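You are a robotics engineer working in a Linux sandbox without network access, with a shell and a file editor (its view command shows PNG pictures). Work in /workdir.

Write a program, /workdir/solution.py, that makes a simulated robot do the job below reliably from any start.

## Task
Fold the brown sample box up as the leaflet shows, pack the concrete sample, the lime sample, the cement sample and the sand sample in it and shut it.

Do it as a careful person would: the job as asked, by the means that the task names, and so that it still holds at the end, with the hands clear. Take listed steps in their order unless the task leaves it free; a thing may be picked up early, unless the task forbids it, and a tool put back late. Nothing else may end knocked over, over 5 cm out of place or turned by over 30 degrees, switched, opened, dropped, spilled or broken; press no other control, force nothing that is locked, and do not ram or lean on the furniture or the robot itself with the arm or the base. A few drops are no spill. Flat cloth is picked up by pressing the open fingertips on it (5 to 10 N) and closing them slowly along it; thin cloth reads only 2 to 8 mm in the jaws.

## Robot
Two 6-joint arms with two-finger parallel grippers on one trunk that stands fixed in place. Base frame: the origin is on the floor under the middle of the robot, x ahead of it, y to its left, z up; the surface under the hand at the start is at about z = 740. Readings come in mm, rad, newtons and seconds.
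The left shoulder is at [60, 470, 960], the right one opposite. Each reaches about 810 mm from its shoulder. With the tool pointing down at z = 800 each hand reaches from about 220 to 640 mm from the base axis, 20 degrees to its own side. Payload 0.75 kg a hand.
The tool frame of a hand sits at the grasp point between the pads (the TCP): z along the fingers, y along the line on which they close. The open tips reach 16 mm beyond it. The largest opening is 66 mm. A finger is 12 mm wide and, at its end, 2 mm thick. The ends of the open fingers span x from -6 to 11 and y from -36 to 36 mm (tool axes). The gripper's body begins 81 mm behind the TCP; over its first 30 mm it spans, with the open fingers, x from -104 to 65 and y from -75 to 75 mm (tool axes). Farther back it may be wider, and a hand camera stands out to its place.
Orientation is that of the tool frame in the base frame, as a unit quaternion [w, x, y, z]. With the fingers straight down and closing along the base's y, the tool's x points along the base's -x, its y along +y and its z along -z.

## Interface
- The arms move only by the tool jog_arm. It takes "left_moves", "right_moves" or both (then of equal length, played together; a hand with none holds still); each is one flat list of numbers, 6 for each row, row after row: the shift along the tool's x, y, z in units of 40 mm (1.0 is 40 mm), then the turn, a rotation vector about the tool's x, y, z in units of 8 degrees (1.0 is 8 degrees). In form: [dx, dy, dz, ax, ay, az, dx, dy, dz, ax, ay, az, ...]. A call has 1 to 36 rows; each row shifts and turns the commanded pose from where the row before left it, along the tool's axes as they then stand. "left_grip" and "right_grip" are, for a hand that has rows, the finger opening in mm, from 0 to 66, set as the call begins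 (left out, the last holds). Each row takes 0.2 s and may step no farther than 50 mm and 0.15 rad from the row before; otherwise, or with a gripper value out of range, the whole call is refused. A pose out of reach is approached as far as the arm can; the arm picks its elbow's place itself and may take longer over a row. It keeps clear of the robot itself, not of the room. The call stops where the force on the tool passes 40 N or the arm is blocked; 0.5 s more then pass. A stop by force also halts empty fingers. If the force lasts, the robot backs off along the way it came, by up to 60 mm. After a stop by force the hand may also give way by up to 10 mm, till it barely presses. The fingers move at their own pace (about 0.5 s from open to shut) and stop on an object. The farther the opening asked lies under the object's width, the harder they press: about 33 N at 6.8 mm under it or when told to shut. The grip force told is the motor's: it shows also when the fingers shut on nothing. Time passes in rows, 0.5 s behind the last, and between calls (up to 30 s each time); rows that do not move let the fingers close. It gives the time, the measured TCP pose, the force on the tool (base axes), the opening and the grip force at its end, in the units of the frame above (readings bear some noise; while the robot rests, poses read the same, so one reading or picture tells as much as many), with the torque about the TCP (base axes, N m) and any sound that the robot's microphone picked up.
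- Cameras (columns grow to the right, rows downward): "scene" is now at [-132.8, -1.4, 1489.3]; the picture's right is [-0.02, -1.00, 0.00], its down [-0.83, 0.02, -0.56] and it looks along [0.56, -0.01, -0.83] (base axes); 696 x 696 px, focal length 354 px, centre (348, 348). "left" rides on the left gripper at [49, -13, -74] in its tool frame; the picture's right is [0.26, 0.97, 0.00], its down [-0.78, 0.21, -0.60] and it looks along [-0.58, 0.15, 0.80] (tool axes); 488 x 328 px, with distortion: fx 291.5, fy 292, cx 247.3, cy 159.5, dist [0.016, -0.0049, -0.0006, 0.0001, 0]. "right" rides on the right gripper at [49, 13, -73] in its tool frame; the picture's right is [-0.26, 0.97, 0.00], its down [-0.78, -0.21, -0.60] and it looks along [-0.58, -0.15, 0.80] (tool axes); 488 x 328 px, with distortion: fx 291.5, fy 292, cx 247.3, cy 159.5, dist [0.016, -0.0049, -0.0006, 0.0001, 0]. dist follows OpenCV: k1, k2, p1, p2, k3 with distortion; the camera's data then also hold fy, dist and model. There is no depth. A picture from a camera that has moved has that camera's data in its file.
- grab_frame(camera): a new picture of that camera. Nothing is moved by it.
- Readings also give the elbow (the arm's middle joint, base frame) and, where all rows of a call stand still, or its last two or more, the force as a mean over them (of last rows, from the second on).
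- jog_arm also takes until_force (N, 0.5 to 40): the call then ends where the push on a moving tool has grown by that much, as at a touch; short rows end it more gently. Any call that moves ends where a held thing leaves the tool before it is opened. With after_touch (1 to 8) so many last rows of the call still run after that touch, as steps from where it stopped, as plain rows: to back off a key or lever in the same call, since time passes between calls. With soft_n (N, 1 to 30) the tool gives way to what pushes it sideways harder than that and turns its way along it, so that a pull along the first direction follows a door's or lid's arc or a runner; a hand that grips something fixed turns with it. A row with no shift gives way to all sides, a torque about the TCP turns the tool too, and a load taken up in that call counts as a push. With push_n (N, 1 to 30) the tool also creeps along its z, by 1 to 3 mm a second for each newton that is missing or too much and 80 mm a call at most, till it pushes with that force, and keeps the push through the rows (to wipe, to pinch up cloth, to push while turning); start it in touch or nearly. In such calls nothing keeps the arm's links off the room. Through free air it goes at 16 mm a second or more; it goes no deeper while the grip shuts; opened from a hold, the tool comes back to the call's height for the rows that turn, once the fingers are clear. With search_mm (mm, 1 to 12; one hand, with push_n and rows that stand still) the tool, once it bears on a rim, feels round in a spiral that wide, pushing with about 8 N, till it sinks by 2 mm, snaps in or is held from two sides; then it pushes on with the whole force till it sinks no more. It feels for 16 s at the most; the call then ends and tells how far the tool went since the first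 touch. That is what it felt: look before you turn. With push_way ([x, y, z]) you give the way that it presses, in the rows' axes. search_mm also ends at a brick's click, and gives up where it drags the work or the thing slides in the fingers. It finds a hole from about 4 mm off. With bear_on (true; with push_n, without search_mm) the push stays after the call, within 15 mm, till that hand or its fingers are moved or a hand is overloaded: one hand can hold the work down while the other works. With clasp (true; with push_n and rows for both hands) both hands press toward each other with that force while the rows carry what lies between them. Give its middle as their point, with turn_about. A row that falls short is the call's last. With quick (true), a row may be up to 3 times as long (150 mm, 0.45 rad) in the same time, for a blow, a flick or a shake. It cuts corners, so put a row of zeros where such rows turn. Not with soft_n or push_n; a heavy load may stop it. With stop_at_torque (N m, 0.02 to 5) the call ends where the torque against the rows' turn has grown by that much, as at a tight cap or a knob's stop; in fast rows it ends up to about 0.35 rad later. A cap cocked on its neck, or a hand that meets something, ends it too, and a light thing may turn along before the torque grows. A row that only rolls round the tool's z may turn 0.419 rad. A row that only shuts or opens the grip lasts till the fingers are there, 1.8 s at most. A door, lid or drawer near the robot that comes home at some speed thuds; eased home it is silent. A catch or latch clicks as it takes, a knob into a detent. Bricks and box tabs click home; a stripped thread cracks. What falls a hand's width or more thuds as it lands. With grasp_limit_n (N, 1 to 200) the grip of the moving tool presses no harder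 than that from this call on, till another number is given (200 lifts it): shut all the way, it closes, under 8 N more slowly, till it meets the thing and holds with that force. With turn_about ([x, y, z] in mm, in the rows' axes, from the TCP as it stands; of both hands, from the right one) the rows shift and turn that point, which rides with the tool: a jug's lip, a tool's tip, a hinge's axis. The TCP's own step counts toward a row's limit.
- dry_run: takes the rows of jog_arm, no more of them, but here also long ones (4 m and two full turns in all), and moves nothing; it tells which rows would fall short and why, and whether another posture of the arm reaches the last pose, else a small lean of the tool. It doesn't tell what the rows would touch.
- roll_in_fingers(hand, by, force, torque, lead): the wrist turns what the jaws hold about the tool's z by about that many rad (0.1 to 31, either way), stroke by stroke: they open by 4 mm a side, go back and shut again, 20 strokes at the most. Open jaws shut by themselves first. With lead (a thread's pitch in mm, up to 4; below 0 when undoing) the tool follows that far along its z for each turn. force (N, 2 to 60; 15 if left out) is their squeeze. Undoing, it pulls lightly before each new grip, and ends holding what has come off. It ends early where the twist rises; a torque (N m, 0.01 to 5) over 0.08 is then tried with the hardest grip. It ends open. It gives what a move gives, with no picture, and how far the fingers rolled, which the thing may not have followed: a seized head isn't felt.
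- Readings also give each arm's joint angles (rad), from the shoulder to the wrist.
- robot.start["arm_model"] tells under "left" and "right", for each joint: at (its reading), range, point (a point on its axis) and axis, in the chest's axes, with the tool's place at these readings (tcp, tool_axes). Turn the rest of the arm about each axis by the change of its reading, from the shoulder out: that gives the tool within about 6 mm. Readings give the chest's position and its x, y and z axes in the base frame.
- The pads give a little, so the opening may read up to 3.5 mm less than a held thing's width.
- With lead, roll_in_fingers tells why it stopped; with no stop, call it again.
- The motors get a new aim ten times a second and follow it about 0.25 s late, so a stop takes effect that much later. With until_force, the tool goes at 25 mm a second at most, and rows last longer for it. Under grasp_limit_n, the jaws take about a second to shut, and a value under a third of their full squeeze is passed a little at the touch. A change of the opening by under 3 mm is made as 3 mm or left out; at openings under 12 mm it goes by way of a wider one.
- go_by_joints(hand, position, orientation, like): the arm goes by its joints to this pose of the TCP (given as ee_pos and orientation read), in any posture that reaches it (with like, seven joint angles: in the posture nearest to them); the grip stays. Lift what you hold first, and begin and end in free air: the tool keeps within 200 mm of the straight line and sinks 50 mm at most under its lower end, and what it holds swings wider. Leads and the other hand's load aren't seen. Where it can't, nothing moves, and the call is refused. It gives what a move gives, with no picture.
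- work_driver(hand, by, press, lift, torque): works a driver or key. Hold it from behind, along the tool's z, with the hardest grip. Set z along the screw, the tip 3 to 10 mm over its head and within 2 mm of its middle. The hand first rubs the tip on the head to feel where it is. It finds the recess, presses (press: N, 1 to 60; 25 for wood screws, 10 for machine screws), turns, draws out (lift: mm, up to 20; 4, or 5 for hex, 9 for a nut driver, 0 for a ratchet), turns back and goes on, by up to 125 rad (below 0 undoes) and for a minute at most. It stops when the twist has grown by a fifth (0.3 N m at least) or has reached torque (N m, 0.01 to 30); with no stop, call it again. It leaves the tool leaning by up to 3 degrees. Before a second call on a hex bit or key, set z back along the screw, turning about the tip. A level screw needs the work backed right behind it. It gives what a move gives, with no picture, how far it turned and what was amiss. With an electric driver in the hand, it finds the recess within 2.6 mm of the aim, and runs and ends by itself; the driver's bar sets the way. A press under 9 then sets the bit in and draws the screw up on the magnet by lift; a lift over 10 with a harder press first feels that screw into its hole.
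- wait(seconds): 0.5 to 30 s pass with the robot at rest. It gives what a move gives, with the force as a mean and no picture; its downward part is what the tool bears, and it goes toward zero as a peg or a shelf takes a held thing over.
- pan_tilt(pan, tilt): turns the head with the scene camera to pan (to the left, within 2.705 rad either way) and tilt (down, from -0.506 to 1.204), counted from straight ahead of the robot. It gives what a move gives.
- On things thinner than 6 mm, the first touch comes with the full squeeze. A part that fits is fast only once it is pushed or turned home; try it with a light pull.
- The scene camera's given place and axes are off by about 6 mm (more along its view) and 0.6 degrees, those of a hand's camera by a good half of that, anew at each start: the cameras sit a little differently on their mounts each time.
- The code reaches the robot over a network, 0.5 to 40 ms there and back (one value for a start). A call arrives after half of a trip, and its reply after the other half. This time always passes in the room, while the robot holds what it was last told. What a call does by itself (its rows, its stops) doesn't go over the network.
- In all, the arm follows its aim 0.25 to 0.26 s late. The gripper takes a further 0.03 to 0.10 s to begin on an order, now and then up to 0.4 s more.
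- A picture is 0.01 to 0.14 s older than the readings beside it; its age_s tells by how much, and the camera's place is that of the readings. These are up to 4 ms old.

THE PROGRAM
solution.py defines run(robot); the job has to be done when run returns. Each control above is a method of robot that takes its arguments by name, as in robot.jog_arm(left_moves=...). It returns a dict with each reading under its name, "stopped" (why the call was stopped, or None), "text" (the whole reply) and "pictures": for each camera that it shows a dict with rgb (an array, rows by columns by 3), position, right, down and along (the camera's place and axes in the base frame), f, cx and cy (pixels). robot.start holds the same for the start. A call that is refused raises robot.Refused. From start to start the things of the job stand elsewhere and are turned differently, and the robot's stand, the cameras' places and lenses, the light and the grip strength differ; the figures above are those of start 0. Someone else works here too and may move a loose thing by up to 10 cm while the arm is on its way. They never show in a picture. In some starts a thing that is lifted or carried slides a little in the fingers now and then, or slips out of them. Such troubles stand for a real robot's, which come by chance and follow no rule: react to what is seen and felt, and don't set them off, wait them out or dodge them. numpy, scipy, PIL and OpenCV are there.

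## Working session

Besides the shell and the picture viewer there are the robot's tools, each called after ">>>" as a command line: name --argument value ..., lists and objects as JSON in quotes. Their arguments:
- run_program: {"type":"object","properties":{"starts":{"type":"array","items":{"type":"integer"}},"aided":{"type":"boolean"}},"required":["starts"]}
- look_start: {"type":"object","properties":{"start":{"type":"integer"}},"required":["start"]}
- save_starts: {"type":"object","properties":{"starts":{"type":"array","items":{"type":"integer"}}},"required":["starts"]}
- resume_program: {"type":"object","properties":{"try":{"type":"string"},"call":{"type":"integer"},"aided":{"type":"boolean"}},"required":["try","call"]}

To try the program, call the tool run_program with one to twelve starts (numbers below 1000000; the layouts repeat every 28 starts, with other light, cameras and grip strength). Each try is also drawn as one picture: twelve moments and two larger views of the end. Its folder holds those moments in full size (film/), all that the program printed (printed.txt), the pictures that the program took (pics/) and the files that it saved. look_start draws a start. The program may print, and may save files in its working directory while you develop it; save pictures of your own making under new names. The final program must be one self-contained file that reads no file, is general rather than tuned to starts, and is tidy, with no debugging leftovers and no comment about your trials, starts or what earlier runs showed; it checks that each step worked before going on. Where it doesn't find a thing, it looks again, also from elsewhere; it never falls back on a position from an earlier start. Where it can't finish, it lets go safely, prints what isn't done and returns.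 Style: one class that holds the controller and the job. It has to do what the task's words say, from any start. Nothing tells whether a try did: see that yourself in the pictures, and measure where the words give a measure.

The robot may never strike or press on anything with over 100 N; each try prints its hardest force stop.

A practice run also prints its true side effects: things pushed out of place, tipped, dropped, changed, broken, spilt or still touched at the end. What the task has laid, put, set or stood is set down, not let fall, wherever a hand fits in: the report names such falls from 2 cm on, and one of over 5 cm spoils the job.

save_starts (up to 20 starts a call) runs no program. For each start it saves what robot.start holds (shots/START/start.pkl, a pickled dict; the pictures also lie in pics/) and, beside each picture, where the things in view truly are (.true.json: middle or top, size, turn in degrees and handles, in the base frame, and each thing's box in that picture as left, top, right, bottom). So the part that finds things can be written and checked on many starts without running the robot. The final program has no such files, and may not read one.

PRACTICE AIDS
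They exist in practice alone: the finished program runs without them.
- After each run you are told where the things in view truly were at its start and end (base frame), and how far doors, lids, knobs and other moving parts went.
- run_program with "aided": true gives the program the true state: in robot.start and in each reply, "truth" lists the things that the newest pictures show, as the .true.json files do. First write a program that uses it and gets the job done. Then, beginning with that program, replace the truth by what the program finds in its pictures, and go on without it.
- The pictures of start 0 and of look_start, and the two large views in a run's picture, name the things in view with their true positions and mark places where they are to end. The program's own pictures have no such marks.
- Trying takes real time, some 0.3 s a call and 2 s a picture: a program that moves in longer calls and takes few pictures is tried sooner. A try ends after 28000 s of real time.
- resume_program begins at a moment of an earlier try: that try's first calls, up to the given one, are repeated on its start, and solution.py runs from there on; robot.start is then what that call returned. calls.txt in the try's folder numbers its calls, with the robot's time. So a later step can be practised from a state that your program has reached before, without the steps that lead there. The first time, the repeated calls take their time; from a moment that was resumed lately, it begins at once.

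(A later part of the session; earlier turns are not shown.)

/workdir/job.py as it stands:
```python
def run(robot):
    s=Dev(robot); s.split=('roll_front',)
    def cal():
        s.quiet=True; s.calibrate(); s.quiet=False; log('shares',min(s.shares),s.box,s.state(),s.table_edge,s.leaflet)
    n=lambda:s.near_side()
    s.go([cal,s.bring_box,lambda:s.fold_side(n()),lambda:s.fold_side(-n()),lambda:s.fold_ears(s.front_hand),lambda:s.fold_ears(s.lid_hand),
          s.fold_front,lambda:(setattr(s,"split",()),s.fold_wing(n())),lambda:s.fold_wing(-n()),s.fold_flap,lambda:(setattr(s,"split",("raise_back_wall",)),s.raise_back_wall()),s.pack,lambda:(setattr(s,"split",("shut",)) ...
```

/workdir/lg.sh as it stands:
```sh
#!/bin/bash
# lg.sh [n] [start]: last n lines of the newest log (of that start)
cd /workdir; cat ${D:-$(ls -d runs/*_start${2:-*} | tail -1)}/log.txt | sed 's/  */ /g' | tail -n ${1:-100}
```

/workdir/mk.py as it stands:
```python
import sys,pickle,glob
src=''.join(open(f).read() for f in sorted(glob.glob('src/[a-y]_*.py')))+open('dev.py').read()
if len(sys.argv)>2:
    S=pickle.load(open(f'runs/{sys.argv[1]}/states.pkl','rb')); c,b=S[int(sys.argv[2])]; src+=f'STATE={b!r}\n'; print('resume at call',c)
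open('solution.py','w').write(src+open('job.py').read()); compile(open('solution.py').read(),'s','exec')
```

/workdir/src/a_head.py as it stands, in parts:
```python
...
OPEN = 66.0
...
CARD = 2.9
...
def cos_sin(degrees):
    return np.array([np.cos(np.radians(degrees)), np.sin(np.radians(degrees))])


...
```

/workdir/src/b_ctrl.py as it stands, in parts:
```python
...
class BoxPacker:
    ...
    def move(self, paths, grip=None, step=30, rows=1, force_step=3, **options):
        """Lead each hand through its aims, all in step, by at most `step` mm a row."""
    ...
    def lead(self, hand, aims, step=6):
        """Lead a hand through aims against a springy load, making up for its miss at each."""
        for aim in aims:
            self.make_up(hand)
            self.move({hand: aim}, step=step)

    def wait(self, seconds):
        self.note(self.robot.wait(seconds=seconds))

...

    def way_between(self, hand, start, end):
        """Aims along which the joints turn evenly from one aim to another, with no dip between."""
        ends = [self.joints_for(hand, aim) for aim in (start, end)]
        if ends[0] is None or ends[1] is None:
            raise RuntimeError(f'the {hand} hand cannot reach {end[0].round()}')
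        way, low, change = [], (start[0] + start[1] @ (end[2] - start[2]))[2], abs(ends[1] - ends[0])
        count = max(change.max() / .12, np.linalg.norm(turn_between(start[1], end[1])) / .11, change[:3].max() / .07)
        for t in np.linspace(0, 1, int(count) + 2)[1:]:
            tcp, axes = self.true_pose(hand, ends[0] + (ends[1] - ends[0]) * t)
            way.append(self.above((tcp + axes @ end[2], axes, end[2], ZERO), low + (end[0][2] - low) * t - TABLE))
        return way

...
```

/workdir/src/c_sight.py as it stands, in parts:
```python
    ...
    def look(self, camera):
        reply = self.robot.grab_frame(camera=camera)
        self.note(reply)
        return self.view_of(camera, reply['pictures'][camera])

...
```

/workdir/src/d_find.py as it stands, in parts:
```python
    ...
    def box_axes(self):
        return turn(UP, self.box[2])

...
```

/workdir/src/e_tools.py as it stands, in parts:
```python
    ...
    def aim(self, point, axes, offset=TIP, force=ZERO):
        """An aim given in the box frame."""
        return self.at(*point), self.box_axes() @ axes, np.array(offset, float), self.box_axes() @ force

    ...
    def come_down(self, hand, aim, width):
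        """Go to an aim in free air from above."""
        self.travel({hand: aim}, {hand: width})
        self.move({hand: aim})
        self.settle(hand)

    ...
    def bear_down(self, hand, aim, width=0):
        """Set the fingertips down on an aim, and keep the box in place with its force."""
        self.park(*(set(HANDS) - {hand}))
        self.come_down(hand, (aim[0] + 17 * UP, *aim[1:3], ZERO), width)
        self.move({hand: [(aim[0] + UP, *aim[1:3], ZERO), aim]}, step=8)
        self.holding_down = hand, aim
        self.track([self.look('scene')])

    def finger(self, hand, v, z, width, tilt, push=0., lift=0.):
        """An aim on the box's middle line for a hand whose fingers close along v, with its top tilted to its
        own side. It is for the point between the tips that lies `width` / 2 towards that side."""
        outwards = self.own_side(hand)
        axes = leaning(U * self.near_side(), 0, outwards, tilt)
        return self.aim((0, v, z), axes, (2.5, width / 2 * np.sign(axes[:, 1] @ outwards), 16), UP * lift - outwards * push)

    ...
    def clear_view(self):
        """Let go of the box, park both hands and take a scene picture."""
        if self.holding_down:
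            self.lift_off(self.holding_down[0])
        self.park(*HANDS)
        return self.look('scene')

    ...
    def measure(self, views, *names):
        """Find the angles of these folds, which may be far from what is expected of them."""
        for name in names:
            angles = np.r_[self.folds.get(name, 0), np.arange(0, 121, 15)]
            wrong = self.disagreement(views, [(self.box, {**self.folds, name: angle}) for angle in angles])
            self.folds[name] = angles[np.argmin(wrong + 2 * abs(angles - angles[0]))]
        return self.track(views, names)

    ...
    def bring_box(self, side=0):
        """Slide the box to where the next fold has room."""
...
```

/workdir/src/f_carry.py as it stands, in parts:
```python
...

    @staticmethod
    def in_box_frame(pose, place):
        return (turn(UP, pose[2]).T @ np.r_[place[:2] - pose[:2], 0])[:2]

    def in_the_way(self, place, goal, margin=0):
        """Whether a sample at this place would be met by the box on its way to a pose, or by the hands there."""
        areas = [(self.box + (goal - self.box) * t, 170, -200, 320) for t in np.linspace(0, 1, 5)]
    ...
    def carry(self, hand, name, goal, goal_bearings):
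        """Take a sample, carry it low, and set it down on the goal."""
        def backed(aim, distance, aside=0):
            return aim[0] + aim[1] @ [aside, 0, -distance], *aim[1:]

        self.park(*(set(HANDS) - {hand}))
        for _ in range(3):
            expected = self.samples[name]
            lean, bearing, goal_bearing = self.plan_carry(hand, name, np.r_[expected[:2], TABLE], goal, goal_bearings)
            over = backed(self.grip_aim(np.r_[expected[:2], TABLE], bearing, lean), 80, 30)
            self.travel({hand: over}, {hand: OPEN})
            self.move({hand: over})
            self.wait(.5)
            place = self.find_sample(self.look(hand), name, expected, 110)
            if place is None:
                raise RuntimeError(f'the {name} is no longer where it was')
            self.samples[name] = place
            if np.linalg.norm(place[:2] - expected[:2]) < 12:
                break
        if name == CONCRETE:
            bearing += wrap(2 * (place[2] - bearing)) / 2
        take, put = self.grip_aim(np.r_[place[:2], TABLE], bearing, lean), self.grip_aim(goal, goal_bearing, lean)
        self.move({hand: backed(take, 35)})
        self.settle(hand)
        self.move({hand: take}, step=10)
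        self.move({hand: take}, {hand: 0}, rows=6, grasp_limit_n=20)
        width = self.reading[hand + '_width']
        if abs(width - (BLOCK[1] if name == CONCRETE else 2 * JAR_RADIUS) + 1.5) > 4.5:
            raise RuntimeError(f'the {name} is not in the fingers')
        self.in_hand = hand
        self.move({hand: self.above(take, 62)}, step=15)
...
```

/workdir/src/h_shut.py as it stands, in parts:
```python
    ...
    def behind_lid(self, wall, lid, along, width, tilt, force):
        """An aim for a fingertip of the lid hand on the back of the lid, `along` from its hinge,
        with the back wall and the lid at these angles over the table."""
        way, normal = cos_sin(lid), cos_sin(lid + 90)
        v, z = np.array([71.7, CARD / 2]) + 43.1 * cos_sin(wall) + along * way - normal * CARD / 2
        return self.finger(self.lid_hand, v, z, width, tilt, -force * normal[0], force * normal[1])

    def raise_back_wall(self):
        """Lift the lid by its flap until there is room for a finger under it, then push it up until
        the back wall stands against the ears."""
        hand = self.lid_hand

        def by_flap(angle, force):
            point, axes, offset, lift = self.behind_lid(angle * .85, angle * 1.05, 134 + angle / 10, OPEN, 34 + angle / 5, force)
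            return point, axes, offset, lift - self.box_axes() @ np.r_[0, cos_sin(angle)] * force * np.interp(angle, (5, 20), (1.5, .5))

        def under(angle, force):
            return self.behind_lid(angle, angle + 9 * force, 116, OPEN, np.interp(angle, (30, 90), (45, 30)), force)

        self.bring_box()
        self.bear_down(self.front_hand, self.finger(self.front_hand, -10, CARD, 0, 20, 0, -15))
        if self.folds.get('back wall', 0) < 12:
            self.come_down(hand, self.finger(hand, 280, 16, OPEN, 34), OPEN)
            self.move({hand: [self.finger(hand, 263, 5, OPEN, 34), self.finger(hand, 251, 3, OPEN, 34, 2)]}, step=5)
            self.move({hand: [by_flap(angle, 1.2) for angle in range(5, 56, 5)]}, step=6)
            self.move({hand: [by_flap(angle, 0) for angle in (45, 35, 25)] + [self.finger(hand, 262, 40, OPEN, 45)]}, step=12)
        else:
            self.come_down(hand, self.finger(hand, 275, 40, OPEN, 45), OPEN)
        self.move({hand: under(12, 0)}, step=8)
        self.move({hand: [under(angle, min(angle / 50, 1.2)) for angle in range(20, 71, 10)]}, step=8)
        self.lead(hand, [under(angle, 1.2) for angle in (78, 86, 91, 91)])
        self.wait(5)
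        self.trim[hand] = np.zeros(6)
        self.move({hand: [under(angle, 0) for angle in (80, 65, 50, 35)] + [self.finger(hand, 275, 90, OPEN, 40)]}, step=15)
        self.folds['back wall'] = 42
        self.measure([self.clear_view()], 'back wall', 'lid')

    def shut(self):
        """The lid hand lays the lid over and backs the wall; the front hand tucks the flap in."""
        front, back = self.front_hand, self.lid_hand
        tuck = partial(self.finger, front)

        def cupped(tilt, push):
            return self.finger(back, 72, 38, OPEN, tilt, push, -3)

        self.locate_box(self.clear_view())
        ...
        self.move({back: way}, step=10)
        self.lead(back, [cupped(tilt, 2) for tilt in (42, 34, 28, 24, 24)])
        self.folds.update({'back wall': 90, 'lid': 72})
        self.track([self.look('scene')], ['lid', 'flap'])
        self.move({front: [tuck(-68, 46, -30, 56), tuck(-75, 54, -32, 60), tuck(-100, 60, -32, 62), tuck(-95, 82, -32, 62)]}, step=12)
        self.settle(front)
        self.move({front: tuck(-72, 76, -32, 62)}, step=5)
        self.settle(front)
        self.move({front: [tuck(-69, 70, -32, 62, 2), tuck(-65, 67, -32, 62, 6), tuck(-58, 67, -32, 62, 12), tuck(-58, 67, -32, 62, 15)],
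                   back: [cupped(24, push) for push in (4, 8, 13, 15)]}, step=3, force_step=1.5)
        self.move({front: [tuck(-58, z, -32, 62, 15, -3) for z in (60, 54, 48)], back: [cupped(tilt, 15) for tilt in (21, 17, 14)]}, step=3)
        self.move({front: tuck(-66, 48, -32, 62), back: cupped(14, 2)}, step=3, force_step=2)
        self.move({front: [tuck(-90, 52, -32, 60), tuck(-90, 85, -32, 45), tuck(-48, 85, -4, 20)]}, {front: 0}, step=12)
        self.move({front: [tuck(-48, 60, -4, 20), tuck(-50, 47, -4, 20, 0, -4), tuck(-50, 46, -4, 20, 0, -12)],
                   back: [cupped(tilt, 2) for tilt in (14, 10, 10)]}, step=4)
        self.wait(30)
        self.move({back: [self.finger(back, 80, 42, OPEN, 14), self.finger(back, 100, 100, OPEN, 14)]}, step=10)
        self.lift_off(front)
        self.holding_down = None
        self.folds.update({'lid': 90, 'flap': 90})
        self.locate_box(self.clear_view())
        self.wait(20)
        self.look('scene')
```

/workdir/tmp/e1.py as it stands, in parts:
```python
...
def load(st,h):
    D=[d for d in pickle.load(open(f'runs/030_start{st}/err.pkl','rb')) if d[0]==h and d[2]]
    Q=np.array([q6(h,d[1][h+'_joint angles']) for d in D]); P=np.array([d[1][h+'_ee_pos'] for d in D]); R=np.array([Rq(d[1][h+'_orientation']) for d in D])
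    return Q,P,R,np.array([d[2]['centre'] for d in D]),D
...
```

```bash
cd /workdir && ./lg.sh 200 | grep -v "carry\|lift_off" | cut -c1-150
```

```text
=== stage 10 after call 475
track ['scene'] 0.99 [398. 64.4 181.3] 
[879] bear_down l(-2,-11,2)e(-2,-1,-1)w0F(2,1,18) 
track ['scene'] 1.02 [399. 64.2 181. ] 
[886] raise_back_wall r(-2,262,6)e(-2,-1,1) 
[887] raise_back_wall r(-1,251,4)e(-1,0,1)F(6,5,3) 
[888] raise_back_wall r(0,249,16)e(0,1,0)F(-5,0,-6) lid=2 bw=2 
[889] raise_back_wall r(0,247,30)e(0,0,-1)F(-6,-1,-4) lid=5 bw=5 
[890] raise_back_wall r(3,244,45)e(3,0,-1)F(-2,1,-5) lid=7 bw=8 
[891] raise_back_wall r(2,239,62)e(2,-2,1)F(0,2,-5) lid=10 bw=11 
[892] raise_back_wall r(1,232,77)e(1,-3,1)F(0,1,-6) lid=12 bw=15 
[894] raise_back_wall r(2,226,92)e(2,-2,2)F(-1,0,-4) bw=18 
[895] raise_back_wall r(2,218,105)e(2,-2,1)F(0,2,-5) lid=14 bw=23 
[896] raise_back_wall r(0,210,117)e(0,-1,0)F(-1,1,-4) fl=66 bw=25 
[897] raise_back_wall r(1,198,130)e(1,-2,1)F(0,1,-4) fl=81 
[898] raise_back_wall r(2,187,141)e(2,-3,1)F(0,2,-4) bw=30 
[899] raise_back_wall r(6,171,153)e(6,-6,3)F(-2,-2,-3) bw=5 lid=-2 fl=63 
[900] raise_back_wall r(1,201,129)e(1,1,0) fl=61 
[901] raise_back_wall r(0,219,104)e(0,-1,0) 
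[902] raise_back_wall r(1,234,74)e(1,-1,-2) 
[904] raise_back_wall r(0,260,41)e(0,-2,1) fl=55 
[905] raise_back_wall r(-1,229,33)e(-1,1,0) 
[907] raise_back_wall r(1,218,61)e(1,-2,0)F(0,0,-5) 
[908] raise_back_wall r(3,202,90)e(3,-2,1)F(-1,-1,-4) 
[909] raise_back_wall r(1,182,115)e(1,-3,1)F(0,0,-5) 
[910] raise_back_wall r(3,156,137)e(3,-4,4)F(4,3,0) box(394,63,-179.0,t0) 
[912] raise_back_wall r(5,128,149)e(5,-4,2)F(7,4,0) 
[913] raise_back_wall r(6,102,158)e(6,-4,2)F(5,4,-1) 
[915] lead r(2,83,159)e(2,-2,-1)F(5,7,0) 
[916] lead r(1,63,158)e(1,0,-2)F(6,7,-1) 
[917] lead r(-1,50,158)e(-1,2,0)F(7,8,-1) 
[918] lead r(1,47,160)e(1,-2,2)F(4,4,0) 
wait5 
[925] raise_back_wall r(2,104,144)e(2,3,-14) 
[926] raise_back_wall r(3,144,133)e(3,3,-12) 
[927] raise_back_wall r(4,179,112)e(4,4,-11) 
[928] raise_back_wall r(5,207,83)e(5,4,-9) 
[930] raise_back_wall r(6,277,81)e(6,2,-9) 
track ['scene'] 1.00 [398.4 64.4 181. ] back wall=7 lid=-4 
=== stage 11 after call 525
track ['scene'] 0.99 [398.5 64.4 181. ] 
track ['scene'] 0.99 [398.6 64.5 181. ] 
track ['scene'] 1.00 [398.6 64.4 181. ] 
track ['scene'] 0.99 [398.8 64.5 180.9] 
travel box(393,60,180.0,t0) 
track ['scene'] 0.99 [396.9 61.5 180.1] 
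=== stage 12 after call 610
track ['scene'] 0.99 [397. 61.3 180.1] 
[1068] bear_down l(2,-70,44)e(2,-2,-2)w33F(1,1,18) 
track ['scene'] 1.00 [397.3 61. 180. ] 
[1075] shut r(-6,298,36)e(0,0,0) stopped in row 8 (right hand): the force on the tool passed its limit at 46 N (the readings are from after the stop);
Traceback (most recent call last):
 File "solution.py", line 1514, in move
 try: super().move(paths, *a, **k)
 ~~~~~~~~~~~~^^^^^^^^^^^^^^^^
 File "solution.py", line 363, in move
 self.jog(goals, options)
 ~~~~~~~~^^^^^^^^^^^^^^^^
 File "solution.py", line 395, in jog
 raise RuntimeError(stop)
RuntimeError: stopped in row 8 (right hand): the force on the tool passed its limit at 46 N (the readings are from after the stop); the commanded pose
```

```bash
cd /workdir && python3 - <<'E'
p='src/h_shut.py'; s=open(p).read()
a=s.index("    def raise_back_wall"); b=s.index("    def shut(self)")
s=s[:a]+'''    def lid_end(self):
        """The place (v, z) of the crease between the lid and its flap."""
        wall = self.folds.get('back wall', 0)
        return np.array([71.7, 0]) + 43.1 * cos_sin(wall) + 133 * cos_sin(wall + self.folds.get('lid', 0))

    def raise_back_wall(self):
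        """Lift the lid by its flap until it leaves room for a finger under it, then push it up until
        the back wall stands against the ears."""
        hand = self.lid_hand

        def by_flap(angle, force):
            point, axes, offset, lift = self.behind_lid(angle * .8, angle * 1.06, 134, OPEN, 34 + angle / 5, force)
            return point, axes, offset, lift - self.box_axes() @ np.r_[0, cos_sin(angle)] * force * 1.5

        def under(angle, share):
            bend = self.folds.get('lid', 0)
            lid = angle + bend + share * (.64 * max(bend, 0) + 10)
            return self.behind_lid(angle, lid, 112, OPEN, np.interp(angle, (30, 90), (45, 30)), 1.2 * share)

        self.bring_box()
        self.bear_down(self.front_hand, self.finger(self.front_hand, -10, CARD, 0, 20, 0, -15))
        if self.lid_end()[1] < 15:
            self.come_down(hand, self.finger(hand, 280, 16, OPEN, 34), OPEN)
            self.move({hand: [self.finger(hand, 263, 5, OPEN, 34), self.finger(hand, 251, 3, OPEN, 34, 2)]}, step=5)
            self.move({hand: [by_flap(angle, 1.2) for angle in range(5, 46, 5)]}, step=8)
            self.move({hand: [by_flap(angle, 0) for angle in (35, 25, 15)] + [self.finger(hand, 275, 25, OPEN, 45)]}, step=12)
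            self.measure([self.look('scene')], 'back wall', 'lid')
        v, z = self.lid_end()
        self.come_down(hand, self.finger(hand, v + 32, max(z - 20, 12), OPEN, 45), OPEN)
        self.move({hand: [self.finger(hand, v + ahead, max(z - 25, 3), OPEN, 45) for ahead in (10, -18)]}, step=8)
        rest = self.folds.get('back wall', 0)
        self.move({hand: [under(angle, min((angle - rest) / 15, 1)) for angle in np.linspace(rest + 5, 70, 7)]}, step=8)
        self.lead(hand, [under(angle, 1) for angle in (78, 86, 91, 91)])
        self.wait(5)
        self.trim[hand] = np.zeros(6)
        self.move({hand: [under(angle, 0) for angle in (80, 65, 50, 35)] + [self.finger(hand, 275, 90, OPEN, 40)]}, step=15)
        self.folds['back wall'] = 42
        self.measure([self.clear_view()], 'back wall', 'lid')
        if self.folds['back wall'] < 30:
            raise RuntimeError('the back wall has not come up')

'''+s[b:]
open(p,'w').write(s)
E
python3 mk.py 045_start17 10
```

```text
resume at call 475
```

>>> resume_program --try "045_start17" --call 475 --aided true

```text
start 17: the program ran to its end; ended at 953 s after 67 calls; force stops 0; side effects: none; picture: runs/049_start17/film.png
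truly, at the start (base frame, mm): brown sample box middle [391.0, 48.0, 741.0], turned 176.0 degrees; concrete sample middle [378.0, -331.0, 754.0], turned 176.0 degrees; brown sample box inside top [391.0, 46.0, 743.0], turned 176.0 degrees; lime sample middle [557.0, 234.0, 756.0], turned 34.0 degrees; cement sample middle [508.0, -288.0, 756.0], turned -67.0 degrees; sand sample middle [570.0, 377.0, 756.0], turned -175.0 degrees; brown sample box lid middle [377.0, -133.0, 741.0], turned to 0.0 degrees (shut 90.0, open 0.0); brown sample box lid flap middle [371.0, -216.0, 741.0], turned to 0.0 degrees (shut 90.0, open 0.0); brown sample box wall top middle [400.0, 166.0, 741.0], turned to -0.0 degrees (shut 90.0, open 0.0); brown sample box inner wall middle [402.0, 190.0, 741.0], turned to 0.0 degrees (shut 90.0, open 0.0); brown sample box front wall middle [398.0, 141.0, 741.0], turned to -0.0 degrees (shut 90.0, open 0.0); brown sample box left lid wing middle [480.0, -143.0, 741.0], turned to 0.0 degrees (shut 90.0, open 0.0); brown sample box right front ear middle [285.0, 152.0, 741.0], turned to -0.0 degrees (shut 90.0, open 0.0); brown sample box right lid wing middle [274.0, -128.0, 741.0], turned to 0.0 degrees (shut 90.0, open 0.0); brown sample box back wall middle [384.0, -45.0, 741.0], turned to -0.0 degrees (shut 90.0, open 0.0); brown sample box left front ear middle [511.0, 135.0, 741.0], turned to -0.0 degrees (shut 90.0, open 0.0)
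truly, at the end (base frame, mm): brown sample box middle [393.0, 64.0, 741.0], turned -179.0 degrees; concrete sample middle [378.0, -348.0, 754.0], turned -177.0 degrees; brown sample box inside top [393.0, 62.0, 743.0], turned -179.0 degrees; lime sample middle [485.0, 423.0, 756.0], turned 64.0 degrees; cement sample middle [515.0, -323.0, 756.0], turned -67.0 degrees; sand sample middle [570.0, 377.0, 756.0], turned -175.0 degrees; brown sample box lid flap middle [398.0, -157.0, 855.0], turned to 49.5 degrees (shut 90.0, open 0.0); brown sample box lid middle [397.0, -99.0, 802.0], turned to -0.2 degrees (shut 90.0, open 0.0); brown sample box right lid wing middle [308.0, -95.0, 816.0], turned to 82.9 degrees (shut 90.0, open 0.0); brown sample box left lid wing middle [482.0, -91.0, 816.0], turned to 96.2 degrees (shut 90.0, open 0.0); brown sample box back wall middle [395.0, -26.0, 753.0], turned to 33.3 degrees (shut 90.0, open 0.0); brown sample box right side middle [302.0, 62.0, 763.0], turned to 89.2 degrees (shut 90.0, open 0.0); brown sample box left side middle [485.0, 66.0, 763.0], turned to 89.2 degrees (shut 90.0, open 0.0); brown sample box wall top middle [392.0, 132.0, 784.0], turned to 91.4 degrees (shut 90.0, open 0.0); brown sample box inner wall middle [392.0, 129.0, 763.0], turned to 87.7 degrees (shut 90.0, open 0.0)
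truly, parts that move: brown sample box lid turns from 90 (shut) to 0 (open) degrees: 0 at the start, -0.5 to 16.4 on the way, -0.2 at the end; brown sample box lid flap turns from 90 (shut) to 0 (open) degrees: 0 at the start, 0 to 60.9 on the way, 49.5 at the end; brown sample box wall top turns from 90 (shut) to 0 (open) degrees: -0 at the start, -0 to 91.5 on the way, 91.4 at the end; brown sample box inner wall turns from 90 (shut) to 0 (open) degrees: 0 at the start, 0 to 87.7 on the way, 87.7 at the end; brown sample box front wall turns from 90 (shut) to 0 (open) degrees: -0 at the start, -0 to -0 on the way, -0 at the end; brown sample box left lid wing turns from 90 (shut) to 0 (open) degrees: 0 at the start, 0 to 96.3 on the way, 96.2 at the end; brown sample box right front ear turns from 90 (shut) to 0 (open) degrees: -0 at the start, -0 to -0 on the way, -0 at the end; brown sample box right lid wing turns from 90 (shut) to 0 (open) degrees: 0 at the start, 0 to 83 on the way, 82.9 at the end
```

```bash
cd /workdir && ./lg.sh 200 | grep -v "carry\|lift_off" | cut -c1-150
```

```text
=== stage 10 after call 475
track ['scene'] 0.99 [398. 64.4 181.3] 
[879] bear_down l(-1,-12,2)e(-1,-2,-1)w0F(3,1,18) 
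track ['scene'] 1.02 [399.1 64.2 181. ] 
[886] raise_back_wall r(-2,262,6)e(-2,-1,1) 
[887] raise_back_wall r(0,250,4)e(0,-1,1)F(6,7,3) 
[888] raise_back_wall r(0,249,16)e(0,1,1)F(-6,3,-5) fl=61 lid=3 bw=2 
[889] raise_back_wall r(-1,247,32)e(-1,0,2)F(-5,0,-5) lid=5 bw=5 
[890] raise_back_wall r(0,243,47)e(0,0,1)F(-3,3,-4) box(394,63,-179.0,t0) lid=8 bw=8 
[891] raise_back_wall r(0,238,62)e(0,-1,2)F(-1,4,-3) lid=12 bw=10 
[892] raise_back_wall r(0,231,78)e(0,-2,4)F(-1,3,-5) lid=14 bw=14 
[893] raise_back_wall r(0,224,91)e(0,-2,3)F(-2,2,-4) lid=15 bw=18 
[894] raise_back_wall r(0,215,105)e(0,-3,3)F(-1,3,-2) bw=24 
[895] raise_back_wall r(2,205,115)e(2,-3,2)F(-1,2,-4) bw=28 
[896] raise_back_wall r(4,194,126)e(4,-4,1)F(-1,1,-5) lid=16 bw=33 
[897] raise_back_wall r(0,220,102)e(0,2,1) lid=10 bw=25 
[898] raise_back_wall r(0,235,76)e(0,2,1) lid=7 bw=17 
[899] raise_back_wall r(0,245,46)e(0,2,1) lid=3 bw=10 
[900] raise_back_wall r(1,275,25)e(1,0,0) 
track ['scene'] 1.02 [399.2 65.1 180.7] back wall=12 lid=2 
[906] raise_back_wall r(1,254,15)e(1,0,0) 
[907] raise_back_wall r(0,226,15)e(0,1,1) 
[908] raise_back_wall r(1,219,54)e(1,2,-1)F(-1,-1,-6) lid=6 bw=18 
[910] raise_back_wall r(2,200,89)e(2,0,1)F(-1,-1,-6) lid=10 bw=28 
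[911] raise_back_wall r(2,183,108)e(2,-1,1)F(0,1,-5) lid=13 bw=34 
[913] raise_back_wall r(3,165,123)e(3,-1,0)F(-1,1,-5) bw=43 
[914] raise_back_wall r(2,146,137)e(2,-1,1)F(5,5,0) bw=52 
[915] raise_back_wall r(3,125,147)e(3,0,1)F(5,6,-1) bw=61 
[916] raise_back_wall r(4,102,154)e(4,0,1)F(5,6,-1) bw=70 
[917] lead r(2,79,155)e(2,-2,0)F(6,7,-2) lid=12 bw=79 
[919] lead r(0,58,155)e(0,-1,-1)F(7,8,0) bw=87 
[920] lead r(0,46,152)e(0,1,-1)F(5,7,1) bw=91 
[920] lead r(-1,45,153)e(-1,0,-1)F(1,3,2) 
wait5 lid=13 
[927] raise_back_wall r(2,102,140)e(2,5,-15) lid=7 bw=74 
[928] raise_back_wall r(2,141,130)e(2,5,-13) lid=5 bw=59 
[929] raise_back_wall r(1,175,111)e(1,5,-11) lid=3 bw=46 
[931] raise_back_wall r(3,202,84)e(3,5,-8) 
[932] raise_back_wall r(5,278,82)e(5,3,-8) fl=50 bw=31 lid=-0 
track ['scene'] 0.99 [398.9 65.7 182.1] back wall=32 lid=-2 
=== stage 11 after call 530
track ['scene'] 1.00 [398.5 65.5 182.3] 
travel bw=33 
[953] travel r(30,398,72)e(0,0,0)w0 stopped in row 1 (right hand): the held thing left the tool; the commanded pose is now the measured one
Traceback (most recent call last):
 File "solution.py", line 1525, in move
 try: super().move(paths, *a, **k)
 ~~~~~~~~~~~~^^^^^^^^^^^^^^^^
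 File "solution.py", line 363, in move
 self.jog(goals, options)
 ~~~~~~~~^^^^^^^^^^^^^^^^
 File "solution.py", line 395, in jog
 raise RuntimeError(stop)
RuntimeError: stopped in row 1 (right hand): the held thing left the tool; the commanded pose is now the measured one
```

```bash
cd /workdir && ./lg.sh 200 | sed -n '/stage 11/,$p' | cut -c1-120 | head -10; tail -12 runs/049_start17/calls.txt; cat runs/049_start17/printed.txt | tail -5
```

```text
=== stage 11 after call 530
track ['scene'] 1.00 [398.5 65.5 182.3] 
travel bw=33 
[943] carry r(83,392,84)e(3,3,-3) 
[945] carry r(42,393,49)e(3,0,-4) 
[948] carry r(29,396,18)e(0,2,-1) 
[950] carry r(27,395,18)e(-2,1,-1)w39 
[952] carry r(29,397,62)e(0,3,0)w33 
[953] travel r(30,398,72)e(0,0,0)w0 stopped in row 1 (right hand): the held thing left the tool; the commanded pose is n
Traceback (most recent call last):
531 938.5 s grab_frame
532 941.9 s jog_arm
533 942.8 s jog_arm
534 943.8 s wait
535 943.8 s grab_frame
536 945.1 s jog_arm
537 945.8 s jog_arm
538 946.5 s jog_arm
539 947.8 s jog_arm
540 950.4 s jog_arm
541 951.5 s jog_arm
542 952.6 s jog_arm
```

```bash
cd /workdir && python3 - <<'E'
p='src/h_shut.py'; s=open(p).read()
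s=s.replace("""[under(angle, 0) for angle in (80, 65, 50, 35)] + [self.finger(hand, 275, 90, OPEN, 40)]}, step=15)""","""[under(angle, 0) for angle in (80, 65, 50, 35)] + [self.backed(under(35, 0), 90)]}, step=15)""")
open(p,'w').write(s)
p='src/f_carry.py'; s=open(p).read()
s=s.replace('''        def backed(aim, distance, aside=0):
            return aim[0] + aim[1] @ [aside, 0, -distance], *aim[1:]

''','').replace("over = backed(","over = self.backed(").replace("{hand: backed(","{hand: self.backed(")
open(p,'w').write(s)
p='src/b_ctrl.py'; s=open(p).read()
s=s.replace('''    def way_between(''','''    @staticmethod
    def backed(aim, distance, aside=0):
        """An aim drawn back along the fingers, and shifted towards the camera's side."""
        return aim[0] + aim[1] @ [aside, 0, -distance], *aim[1:]

    def way_between(''')
open(p,'w').write(s)
E
sed -i 's/lambda:(setattr(s,"split",("raise_back_wall",)),s.raise_back_wall()),s.pack,lambda:(setattr(s,"split",("shut",)),s.shut())/s.raise_back_wall,lambda:s.attempt(s.pack),lambda:(setattr(s,"split",("shut",)),s.shut())/' job.py; python3 mk.py 045_start17 10
```

```text
resume at call 475
```

>>> resume_program --try "045_start17" --call 475 --aided true

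```text
start 17: the program ran to its end; ended at 1100 s after 157 calls; force stops 0; side effects: parcel back is still touched; parcel lid is still touched; parcel flap is still touched; picture: runs/050_start17/film.png
truly, at the start (base frame, mm): brown sample box middle [391.0, 48.0, 741.0], turned 176.0 degrees; concrete sample middle [378.0, -331.0, 754.0], turned 176.0 degrees; brown sample box inside top [391.0, 46.0, 743.0], turned 176.0 degrees; lime sample middle [557.0, 234.0, 756.0], turned 34.0 degrees; cement sample middle [508.0, -288.0, 756.0], turned -67.0 degrees; sand sample middle [570.0, 377.0, 756.0], turned -175.0 degrees; brown sample box lid middle [377.0, -133.0, 741.0], turned to 0.0 degrees (shut 90.0, open 0.0); brown sample box lid flap middle [371.0, -216.0, 741.0], turned to 0.0 degrees (shut 90.0, open 0.0); brown sample box wall top middle [400.0, 166.0, 741.0], turned to -0.0 degrees (shut 90.0, open 0.0); brown sample box inner wall middle [402.0, 190.0, 741.0], turned to 0.0 degrees (shut 90.0, open 0.0); brown sample box front wall middle [398.0, 141.0, 741.0], turned to -0.0 degrees (shut 90.0, open 0.0); brown sample box left lid wing middle [480.0, -143.0, 741.0], turned to 0.0 degrees (shut 90.0, open 0.0); brown sample box right front ear middle [285.0, 152.0, 741.0], turned to -0.0 degrees (shut 90.0, open 0.0); brown sample box right lid wing middle [274.0, -128.0, 741.0], turned to 0.0 degrees (shut 90.0, open 0.0); brown sample box back wall middle [384.0, -45.0, 741.0], turned to -0.0 degrees (shut 90.0, open 0.0); brown sample box left front ear middle [511.0, 135.0, 741.0], turned to -0.0 degrees (shut 90.0, open 0.0)
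truly, at the end (base frame, mm): brown sample box middle [394.0, 69.0, 741.0], turned -180.0 degrees; sand sample middle [436.0, 91.0, 759.0], turned 109.0 degrees; brown sample box wall top middle [394.0, 137.0, 784.0], turned to 91.1 degrees (shut 90.0, open 0.0); brown sample box inner wall middle [394.0, 133.0, 763.0], turned to 87.9 degrees (shut 90.0, open 0.0); brown sample box lid middle [394.0, 59.0, 810.0], turned to 66.1 degrees (shut 90.0, open 0.0); brown sample box back wall middle [395.0, -3.0, 763.0], turned to 91.1 degrees (shut 90.0, open 0.0); brown sample box left lid wing middle [480.0, 68.0, 797.0], turned to 96.2 degrees (shut 90.0, open 0.0); brown sample box right lid wing middle [307.0, 68.0, 796.0], turned to 86.9 degrees (shut 90.0, open 0.0); brown sample box left side middle [486.0, 69.0, 763.0], turned to 89.3 degrees (shut 90.0, open 0.0); brown sample box right side middle [303.0, 68.0, 763.0], turned to 89.3 degrees (shut 90.0, open 0.0); leaflet middle [771.0, -97.0, 873.0], turned -91.0 degrees
truly, parts that move: brown sample box lid turns from 90 (shut) to 0 (open) degrees: 0 at the start, -0.1 to 69.7 on the way, 66.1 at the end; brown sample box lid flap turns from 90 (shut) to 0 (open) degrees: 0 at the start, 0 to 107.5 on the way, 102.1 at the end; brown sample box wall top turns from 90 (shut) to 0 (open) degrees: -0 at the start, -0 to 91.5 on the way, 91.1 at the end; brown sample box inner wall turns from 90 (shut) to 0 (open) degrees: 0 at the start, 0 to 87.9 on the way, 87.9 at the end; brown sample box front wall turns from 90 (shut) to 0 (open) degrees: -0 at the start, -0 to -0 on the way, -0 at the end; brown sample box left lid wing turns from 90 (shut) to 0 (open) degrees: 0 at the start, 0 to 96.3 on the way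, 96.2 at the end; brown sample box right front ear turns from 90 (shut) to 0 (open) degrees: -0 at the start, -0 to -0 on the way, -0 at the end; brown sample box right lid wing turns from 90 (shut) to 0 (open) degrees: 0 at the start, 0 to 87 on the way, 86.9 at the end
```

```bash
cd /workdir && ./lg.sh 200 | grep -v "carry\|lift_off" | cut -c1-150
```

```text
=== stage 10 after call 475
track ['scene'] 1.00 [398.1 64.5 181.3] 
[879] bear_down l(-2,-11,2)e(-2,-1,-1)w0F(1,1,18) 
track ['scene'] 1.01 [399. 64.3 181. ] 
[887] raise_back_wall r(0,249,3)e(0,-2,0)F(4,6,3) 
[891] raise_back_wall r(4,194,125)e(4,-4,0)F(-2,1,-3) lid=14 bw=34 
[894] raise_back_wall r(2,274,27)e(2,-1,2) lid=0 bw=11 
track ['scene'] 1.04 [398.8 64.8 180.5] back wall=12 lid=-0 
[900] raise_back_wall r(0,226,11)e(0,0,0) 
[906] raise_back_wall r(4,105,151)e(4,-3,-1)F(5,6,0) lid=10 bw=70 
[907] lead r(2,86,154)e(2,0,-2)F(6,7,0) bw=77 
[908] lead r(1,65,156)e(1,0,0)F(7,7,-1) bw=86 
[910] lead r(0,52,155)e(0,0,0)F(7,9,-1) bw=90 
[910] lead r(0,52,155)e(0,1,0)F(7,8,-1) box(394,63,-179.0,t0) 
wait5 
[920] raise_back_wall r(6,263,144)e(6,1,-10) bw=44 lid=0 
track ['scene'] 1.00 [398.7 65.3 181. ] back wall=43 lid=2 
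=== stage 11 after call 507
track ['scene'] 1.00 [398.6 65.2 181. ] 
track ['scene'] 0.99 [397.3 63. 181.1] 
track ['scene'] 1.00 [397.2 63.1 181.1] 
track ['scene'] 1.00 [397.2 63. 181.1] 
track ['scene'] 1.00 [397.4 63.1 181.1] 
=== stage 12 after call 592
track ['scene'] 1.00 [397.3 63.1 181.1] 
[1064] bear_down l(1,-69,43)e(1,-1,-3)w33F(3,-1,19) 
track ['scene'] 0.99 [397.9 62.7 181. ] 
[1072] shut r(0,191,86)e(0,-2,0)F(4,2,1) 
[1073] shut r(0,171,109)e(0,-1,-1)F(-1,0,-5) bw=51 
[1074] shut r(1,145,128)e(1,-3,-1)F(-1,0,-4) lid=2 bw=60 
[1076] shut r(1,116,141)e(1,-2,0)F(5,4,1) lid=3 bw=70 
[1077] shut r(0,86,148)e(0,-2,0)F(4,5,1) lid=4 bw=81 
[1078] shut r(1,56,147)e(1,-1,-2)F(3,5,1) lid=8 bw=91 
[1079] shut r(7,35,137)e(7,-7,-3)F(4,6,2) lid=21 
[1081] shut r(7,43,100)e(7,-8,1)F(-1,2,5) lid=27 
[1082] shut r(6,34,90)e(6,-5,-3)F(4,6,4) lid=39 
[1083] shut r(6,25,82)e(6,-4,-2)F(5,7,5) lid=50 W+=86 
[1083] lead r(4,72,33)e(4,0,-5)F(7,8,4) lid=56 
[1084] lead r(1,72,37)e(1,0,-1)F(6,8,3) lid=60 
[1085] lead r(-1,72,38)e(-1,0,0)F(6,8,3) box(394,62,-179.0,t0) lid=65 
[1086] lead r(-1,72,40)e(-1,0,2)F(6,8,3) lid=68 
[1086] lead r(-1,72,39)e(-1,0,1)F(-1,2,4) 
track ['scene'] 1.03 [399.3 63.9 181.3] lid=71 flap=59 
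[1088] shut l(-3,-68,45)e(-3,0,-1)w30 fl=59 
[1089] shut l(-1,-75,53)e(-1,0,-1)w30 
[1090] shut l(1,-101,58)e(1,-1,-2)w30 
[1091] shut l(-2,-96,81)e(-2,-1,-1)w30 
[1094] shut l(-2,-72,78)e(-2,0,2)w30 
settle lid=70 
[1096] shut l(1,-66,73)e(1,3,3)w30F(4,-4,3) r(1,70,39)e(1,-2,1)F(3,8,2) fl=83 
[1098] shut l(2,-63,68)e(2,2,1)w30F(5,-15,5) r(3,66,39)e(3,-6,1)F(1,14,3) fl=104 lid=68 
[1099] shut l(-2,-63,66)e(-2,-5,-1)w32F(7,-30,9) r(1,66,38)e(1,-6,0)F(2,27,5) fl=108 lid=66 
[1100] shut l(-8,-86,59)e(0,0,0)w30 r(-5,44,68)e(0,0,0) fl=102 stopped in row 2 (left hand): the arm was blocked (hand on something outside); the comm
Traceback (most recent call last):
 File "solution.py", line 1527, in move
 try: super().move(paths, *a, **k)
 ~~~~~~~~~~~~^^^^^^^^^^^^^^^^
 File "solution.py", line 363, in move
 self.jog(goals, options)
 ~~~~~~~~^^^^^^^^^^^^^^^^
 File "solution.py", line 395, in jog
 raise RuntimeError(stop)
RuntimeError: stopped in row 2 (left hand): the arm was blocked (hand on something outside); the commanded pose is now the measured one
```

```bash
cd /workdir && python3 - <<'E'
p='src/h_shut.py'; s=open(p).read()
a=s.index("        self.move({front: [tuck(-69, 70"); b=s.index("        self.move({front: [tuck(-90, 52")
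s=s[:a]+'''        self.move({front: [tuck(-69, 70, -32, 62, 2), tuck(-63, 67, -32, 62, 5), tuck(-58, 66, -32, 62, 6)],
                   back: [cupped(23, push) for push in (3, 6, 7)]}, step=3, force_step=1.5)
        self.move({front: [tuck(-58, z, -32, 62, 6, -3) for z in (60, 54, 48)], back: [cupped(tilt, 7) for tilt in (19, 15, 12)]}, step=3)
        self.move({front: tuck(-66, 48, -32, 62), back: cupped(12, 2)}, step=3, force_step=2)
'''+s[b:]
s=s.replace("[cupped(tilt, 2) for tilt in (14, 10, 10)]","[cupped(tilt, 2) for tilt in (12, 10, 10)]")
open(p,'w').write(s)
E
python3 mk.py 050_start17 12
```

```text
resume at call 592
```

>>> resume_program --try "050_start17" --call 592 --aided true

```text
start 17: the program ran to its end; ended at 1170 s after 57 calls; force stops 0; side effects: none; picture: runs/051_start17/film.png
truly, at the start (base frame, mm): brown sample box middle [391.0, 48.0, 741.0], turned 176.0 degrees; concrete sample middle [378.0, -331.0, 754.0], turned 176.0 degrees; brown sample box inside top [391.0, 46.0, 743.0], turned 176.0 degrees; lime sample middle [557.0, 234.0, 756.0], turned 34.0 degrees; cement sample middle [508.0, -288.0, 756.0], turned -67.0 degrees; sand sample middle [570.0, 377.0, 756.0], turned -175.0 degrees; brown sample box lid middle [377.0, -133.0, 741.0], turned to 0.0 degrees (shut 90.0, open 0.0); brown sample box lid flap middle [371.0, -216.0, 741.0], turned to 0.0 degrees (shut 90.0, open 0.0); brown sample box wall top middle [400.0, 166.0, 741.0], turned to -0.0 degrees (shut 90.0, open 0.0); brown sample box inner wall middle [402.0, 190.0, 741.0], turned to 0.0 degrees (shut 90.0, open 0.0); brown sample box front wall middle [398.0, 141.0, 741.0], turned to -0.0 degrees (shut 90.0, open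 0.0); brown sample box left lid wing middle [480.0, -143.0, 741.0], turned to 0.0 degrees (shut 90.0, open 0.0); brown sample box right front ear middle [285.0, 152.0, 741.0], turned to -0.0 degrees (shut 90.0, open 0.0); brown sample box right lid wing middle [274.0, -128.0, 741.0], turned to 0.0 degrees (shut 90.0, open 0.0); brown sample box back wall middle [384.0, -45.0, 741.0], turned to -0.0 degrees (shut 90.0, open 0.0); brown sample box left front ear middle [511.0, 135.0, 741.0], turned to -0.0 degrees (shut 90.0, open 0.0)
truly, at the end (base frame, mm): brown sample box inside top [395.0, 66.0, 743.0], turned -179.0 degrees; lime sample middle [357.0, 92.0, 759.0], turned -26.0 degrees; brown sample box wall top middle [394.0, 136.0, 784.0], turned to 91.2 degrees (shut 90.0, open 0.0); brown sample box inner wall middle [394.0, 132.0, 763.0], turned to 87.9 degrees (shut 90.0, open 0.0)
truly, parts that move: brown sample box lid turns from 90 (shut) to 0 (open) degrees: 0 at the start, -0.1 to 95.6 on the way, 95.4 at the end; brown sample box lid flap turns from 90 (shut) to 0 (open) degrees: 0 at the start, 0 to 110.7 on the way, 84.1 at the end; brown sample box wall top turns from 90 (shut) to 0 (open) degrees: -0 at the start, -0 to 91.5 on the way, 91.2 at the end; brown sample box inner wall turns from 90 (shut) to 0 (open) degrees: 0 at the start, 0 to 87.9 on the way, 87.9 at the end; brown sample box front wall turns from 90 (shut) to 0 (open) degrees: -0 at the start, -0 to -0 on the way, -0 at the end; brown sample box left lid wing turns from 90 (shut) to 0 (open) degrees: 0 at the start, 0 to 96.3 on the way, 95.4 at the end; brown sample box right front ear turns from 90 (shut) to 0 (open) degrees: -0 at the start, -0 to -0 on the way,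 -0 at the end; brown sample box right lid wing turns from 90 (shut) to 0 (open) degrees: 0 at the start, 0 to 87.5 on the way, 87.5 at the end
```

```bash
cd /workdir && ./lg.sh 200 | grep -v "carry" | tail -n +18 | cut -c1-150
```

```text
[1085] lead r(-1,73,39)e(-1,1,1)F(7,10,3) box(394,62,-179.0,t0) lid=68 
[1086] lead r(-2,73,40)e(-2,1,2)F(3,6,5) 
track ['scene'] 1.04 [399.3 63.9 181.3] lid=70 flap=59 
[1088] shut l(-5,-68,46)e(-5,0,0)w30 box(396,63,-180.0,t0) lid=67 
[1088] shut l(-1,-74,54)e(-1,1,0)w30 
[1089] shut l(-1,-100,60)e(-1,0,0)w30 
[1090] shut l(-1,-95,80)e(-1,0,-2)w30 
[1093] shut l(-2,-73,77)e(-2,-1,1)w30 fl=64 
settle fl=65 
settle fl=68 
[1096] shut l(1,-67,70)e(1,2,0)w30F(3,-5,3) r(-1,69,40)e(-1,-3,2)F(7,11,6) box(396,65,-180.0,t0) fl=85 lid=69 
[1097] shut l(2,-61,68)e(2,2,1)w30F(4,-13,4) r(0,68,40)e(0,-4,2)F(5,17,4) box(395,67,-180.0,t0) fl=104 
[1098] shut l(-1,-61,65)e(-1,-3,-1)w31F(6,-17,6) r(0,68,40)e(0,-4,2)F(5,19,6) fl=106 
[1099] shut l(0,-61,56)e(0,-3,-4)w30F(3,-12,4) r(0,68,39)e(0,-4,1)F(6,21,5) fl=108 lid=71 
[1100] shut l(2,-62,50)e(2,-4,-4)w30F(4,-14,5) r(-1,67,40)e(-1,-5,2)F(7,21,5) fl=110 lid=75 
[1101] shut l(4,-62,42)e(4,-4,-6)w30F(4,-15,5) r(-1,67,40)e(-1,-5,2)F(7,23,6) box(396,67,-180.0,t0) lid=78 
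[1102] shut l(6,-64,43)e(6,2,-5)w30 r(-1,66,41)e(-1,-6,3)F(3,4,6) box(394,69,-179.0,t0) fl=107 lid=79 
[1103] shut l(2,-88,49)e(2,2,-3)w0 box(398,65,-179.0,t0) fl=96 
[1104] shut l(1,-90,84)e(1,0,-1)w0 box(397,65,-179.0,t0) 
[1106] shut l(3,-46,84)e(3,2,-1)w0 lid=80 
[1108] shut l(1,-46,63)e(1,2,3)w0 r(-4,72,37)e(-4,0,-1)F(-2,1,0) fl=92 lid=85 
[1109] shut l(-2,-46,52)e(-2,4,5)w0F(2,-1,14) r(0,75,29)e(0,3,-9)F(6,10,-4) box(397,64,-179.0,t0) lid=96 fl=84 W+=88 
[1110] shut l(-4,-48,52)e(-4,2,6)w0F(-1,1,24) r(-1,76,29)e(-1,4,-9)F(5,9,-4) 
wait30 
[1142] shut r(-5,86,38)e(-5,6,-4) 
[1143] shut r(-5,104,96)e(-5,4,-4) 
[1145] lift_off l(2,-55,69)e(0,-1,-2)w0 box(395,67,-179.0,t0) 
track ['scene'] 0.99 [399.3 68.2 181.2] 
wait20 
=== stage 13 after call 649
```

```bash
cd /workdir && ls runs/051_start17/film | tail -5; ls runs/051_start17/pics | tail -3; python3 - <<'E'
import pickle
P=pickle.load(open('/workdir/runs/051_start17/pics.pkl','rb'))
for k,t in P[-1][-1].items(): print(k,t['centre'],t.get('now'))
E
```

```text
07_1086s.png
08_1143s.png
09_1149s.png
10_1170s.png
11_1170s.png
705_scene.png
707_scene.json
707_scene.png
 [395.0, 67.0, 741.0] None
concrete sample [355.0, 39.0, 757.0] NoneTraceback (most recent call last):
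  File "<stdin>", line 3, in <module>
KeyError: 'centre'
```

View /workdir/runs/051_start17/film.png

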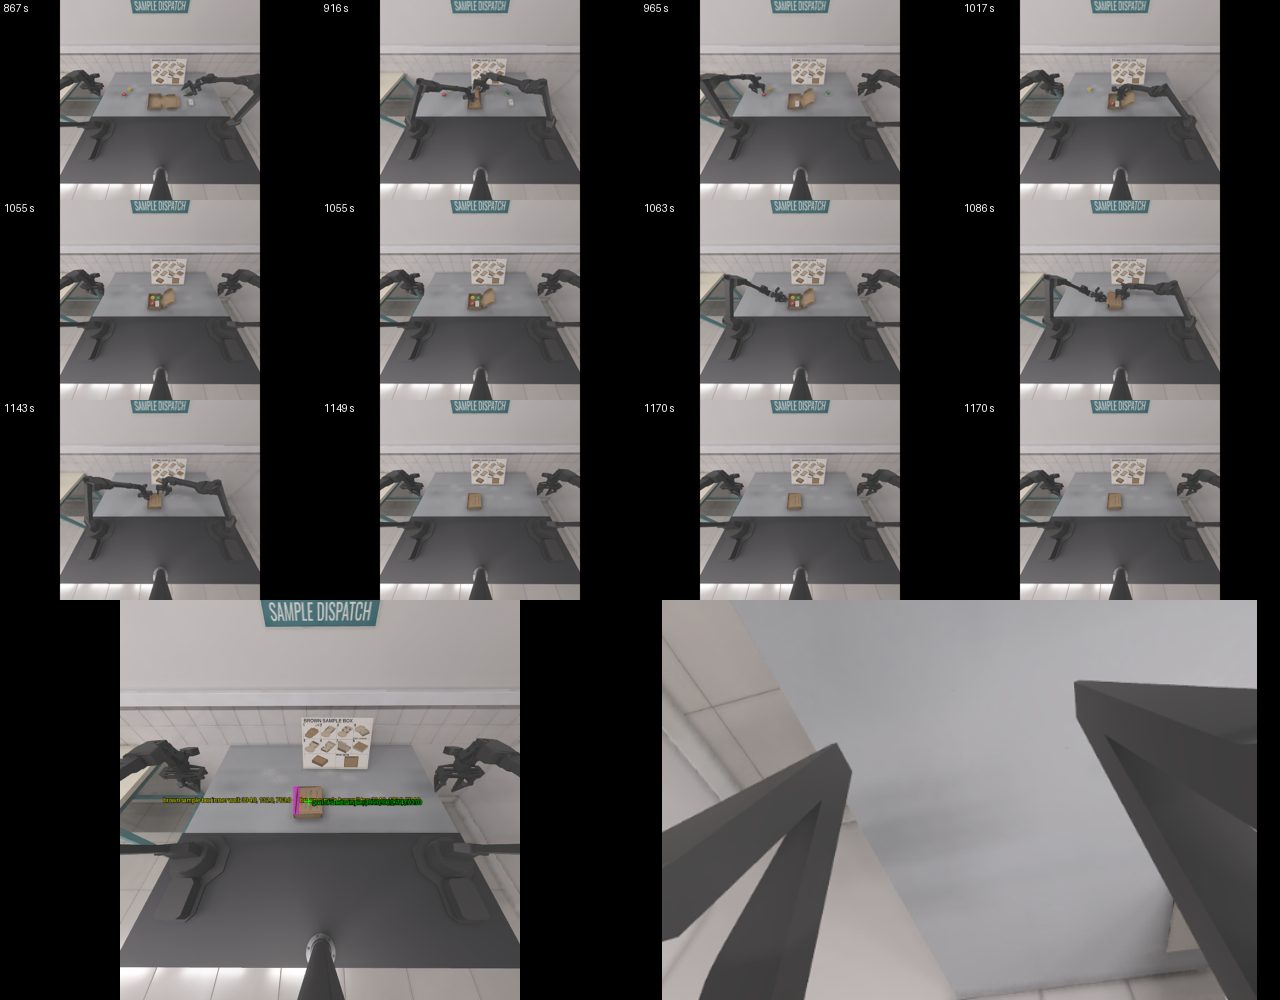

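```bash
cd /workdir && python3 - <<'E'
import pickle,cv2,numpy as np
P=pickle.load(open('/workdir/runs/051_start17/pics.pkl','rb'))
for k,t in P[-1][-1].items(): print(k,t.get('centre'),t.get('now'), t.get('tilt'))
import glob
fs=sorted(glob.glob('/workdir/runs/051_start17/film/*'))
ims=[cv2.resize(cv2.imread(f)[290:400,270:400],None,fx=4,fy=4,interpolation=cv2.INTER_CUBIC) for f in (fs[5],fs[7],fs[8],fs[-1])]
cv2.imwrite('tmp/m.png',np.vstack([np.hstack(ims[:2]),np.hstack(ims[2:])]))
E
```

```text
 [395.0, 67.0, 741.0] None 0
concrete sample [355.0, 39.0, 757.0] None 0
inside None None None
lime sample [357.0, 92.0, 759.0] None 0
cement sample [432.0, 29.0, 759.0] None 0
sand sample [435.0, 84.0, 759.0] None 0
lid [395.0, 60.0, 781.0] 95.4 None
lid flap [394.0, 128.0, 761.0] 84.1 None
wall top [394.0, 136.0, 784.0] 91.2 None
inner wall [394.0, 132.0, 763.0] 87.9 None
front wall [392.0, 135.0, 763.0] 89.3 None
left lid wing [481.0, 64.0, 765.0] 95.4 None
right front ear [326.0, 128.0, 763.0] 89.5 None
right lid wing [307.0, 61.0, 765.0] 87.5 None
back wall [395.0, -10.0, 763.0] 90.6 None
left front ear [465.0, 119.0, 763.0] 89.5 None
right back ear [327.0, -6.0, 763.0] 91.9 None
left back ear [462.0, -4.0, 763.0] 90.7 None
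right side [304.0, 66.0, 763.0] 89.7 None
left side [485.0, 64.0, 763.0] 89.3 None
leaflet [771.0, -97.0, 873.0] None 0
```

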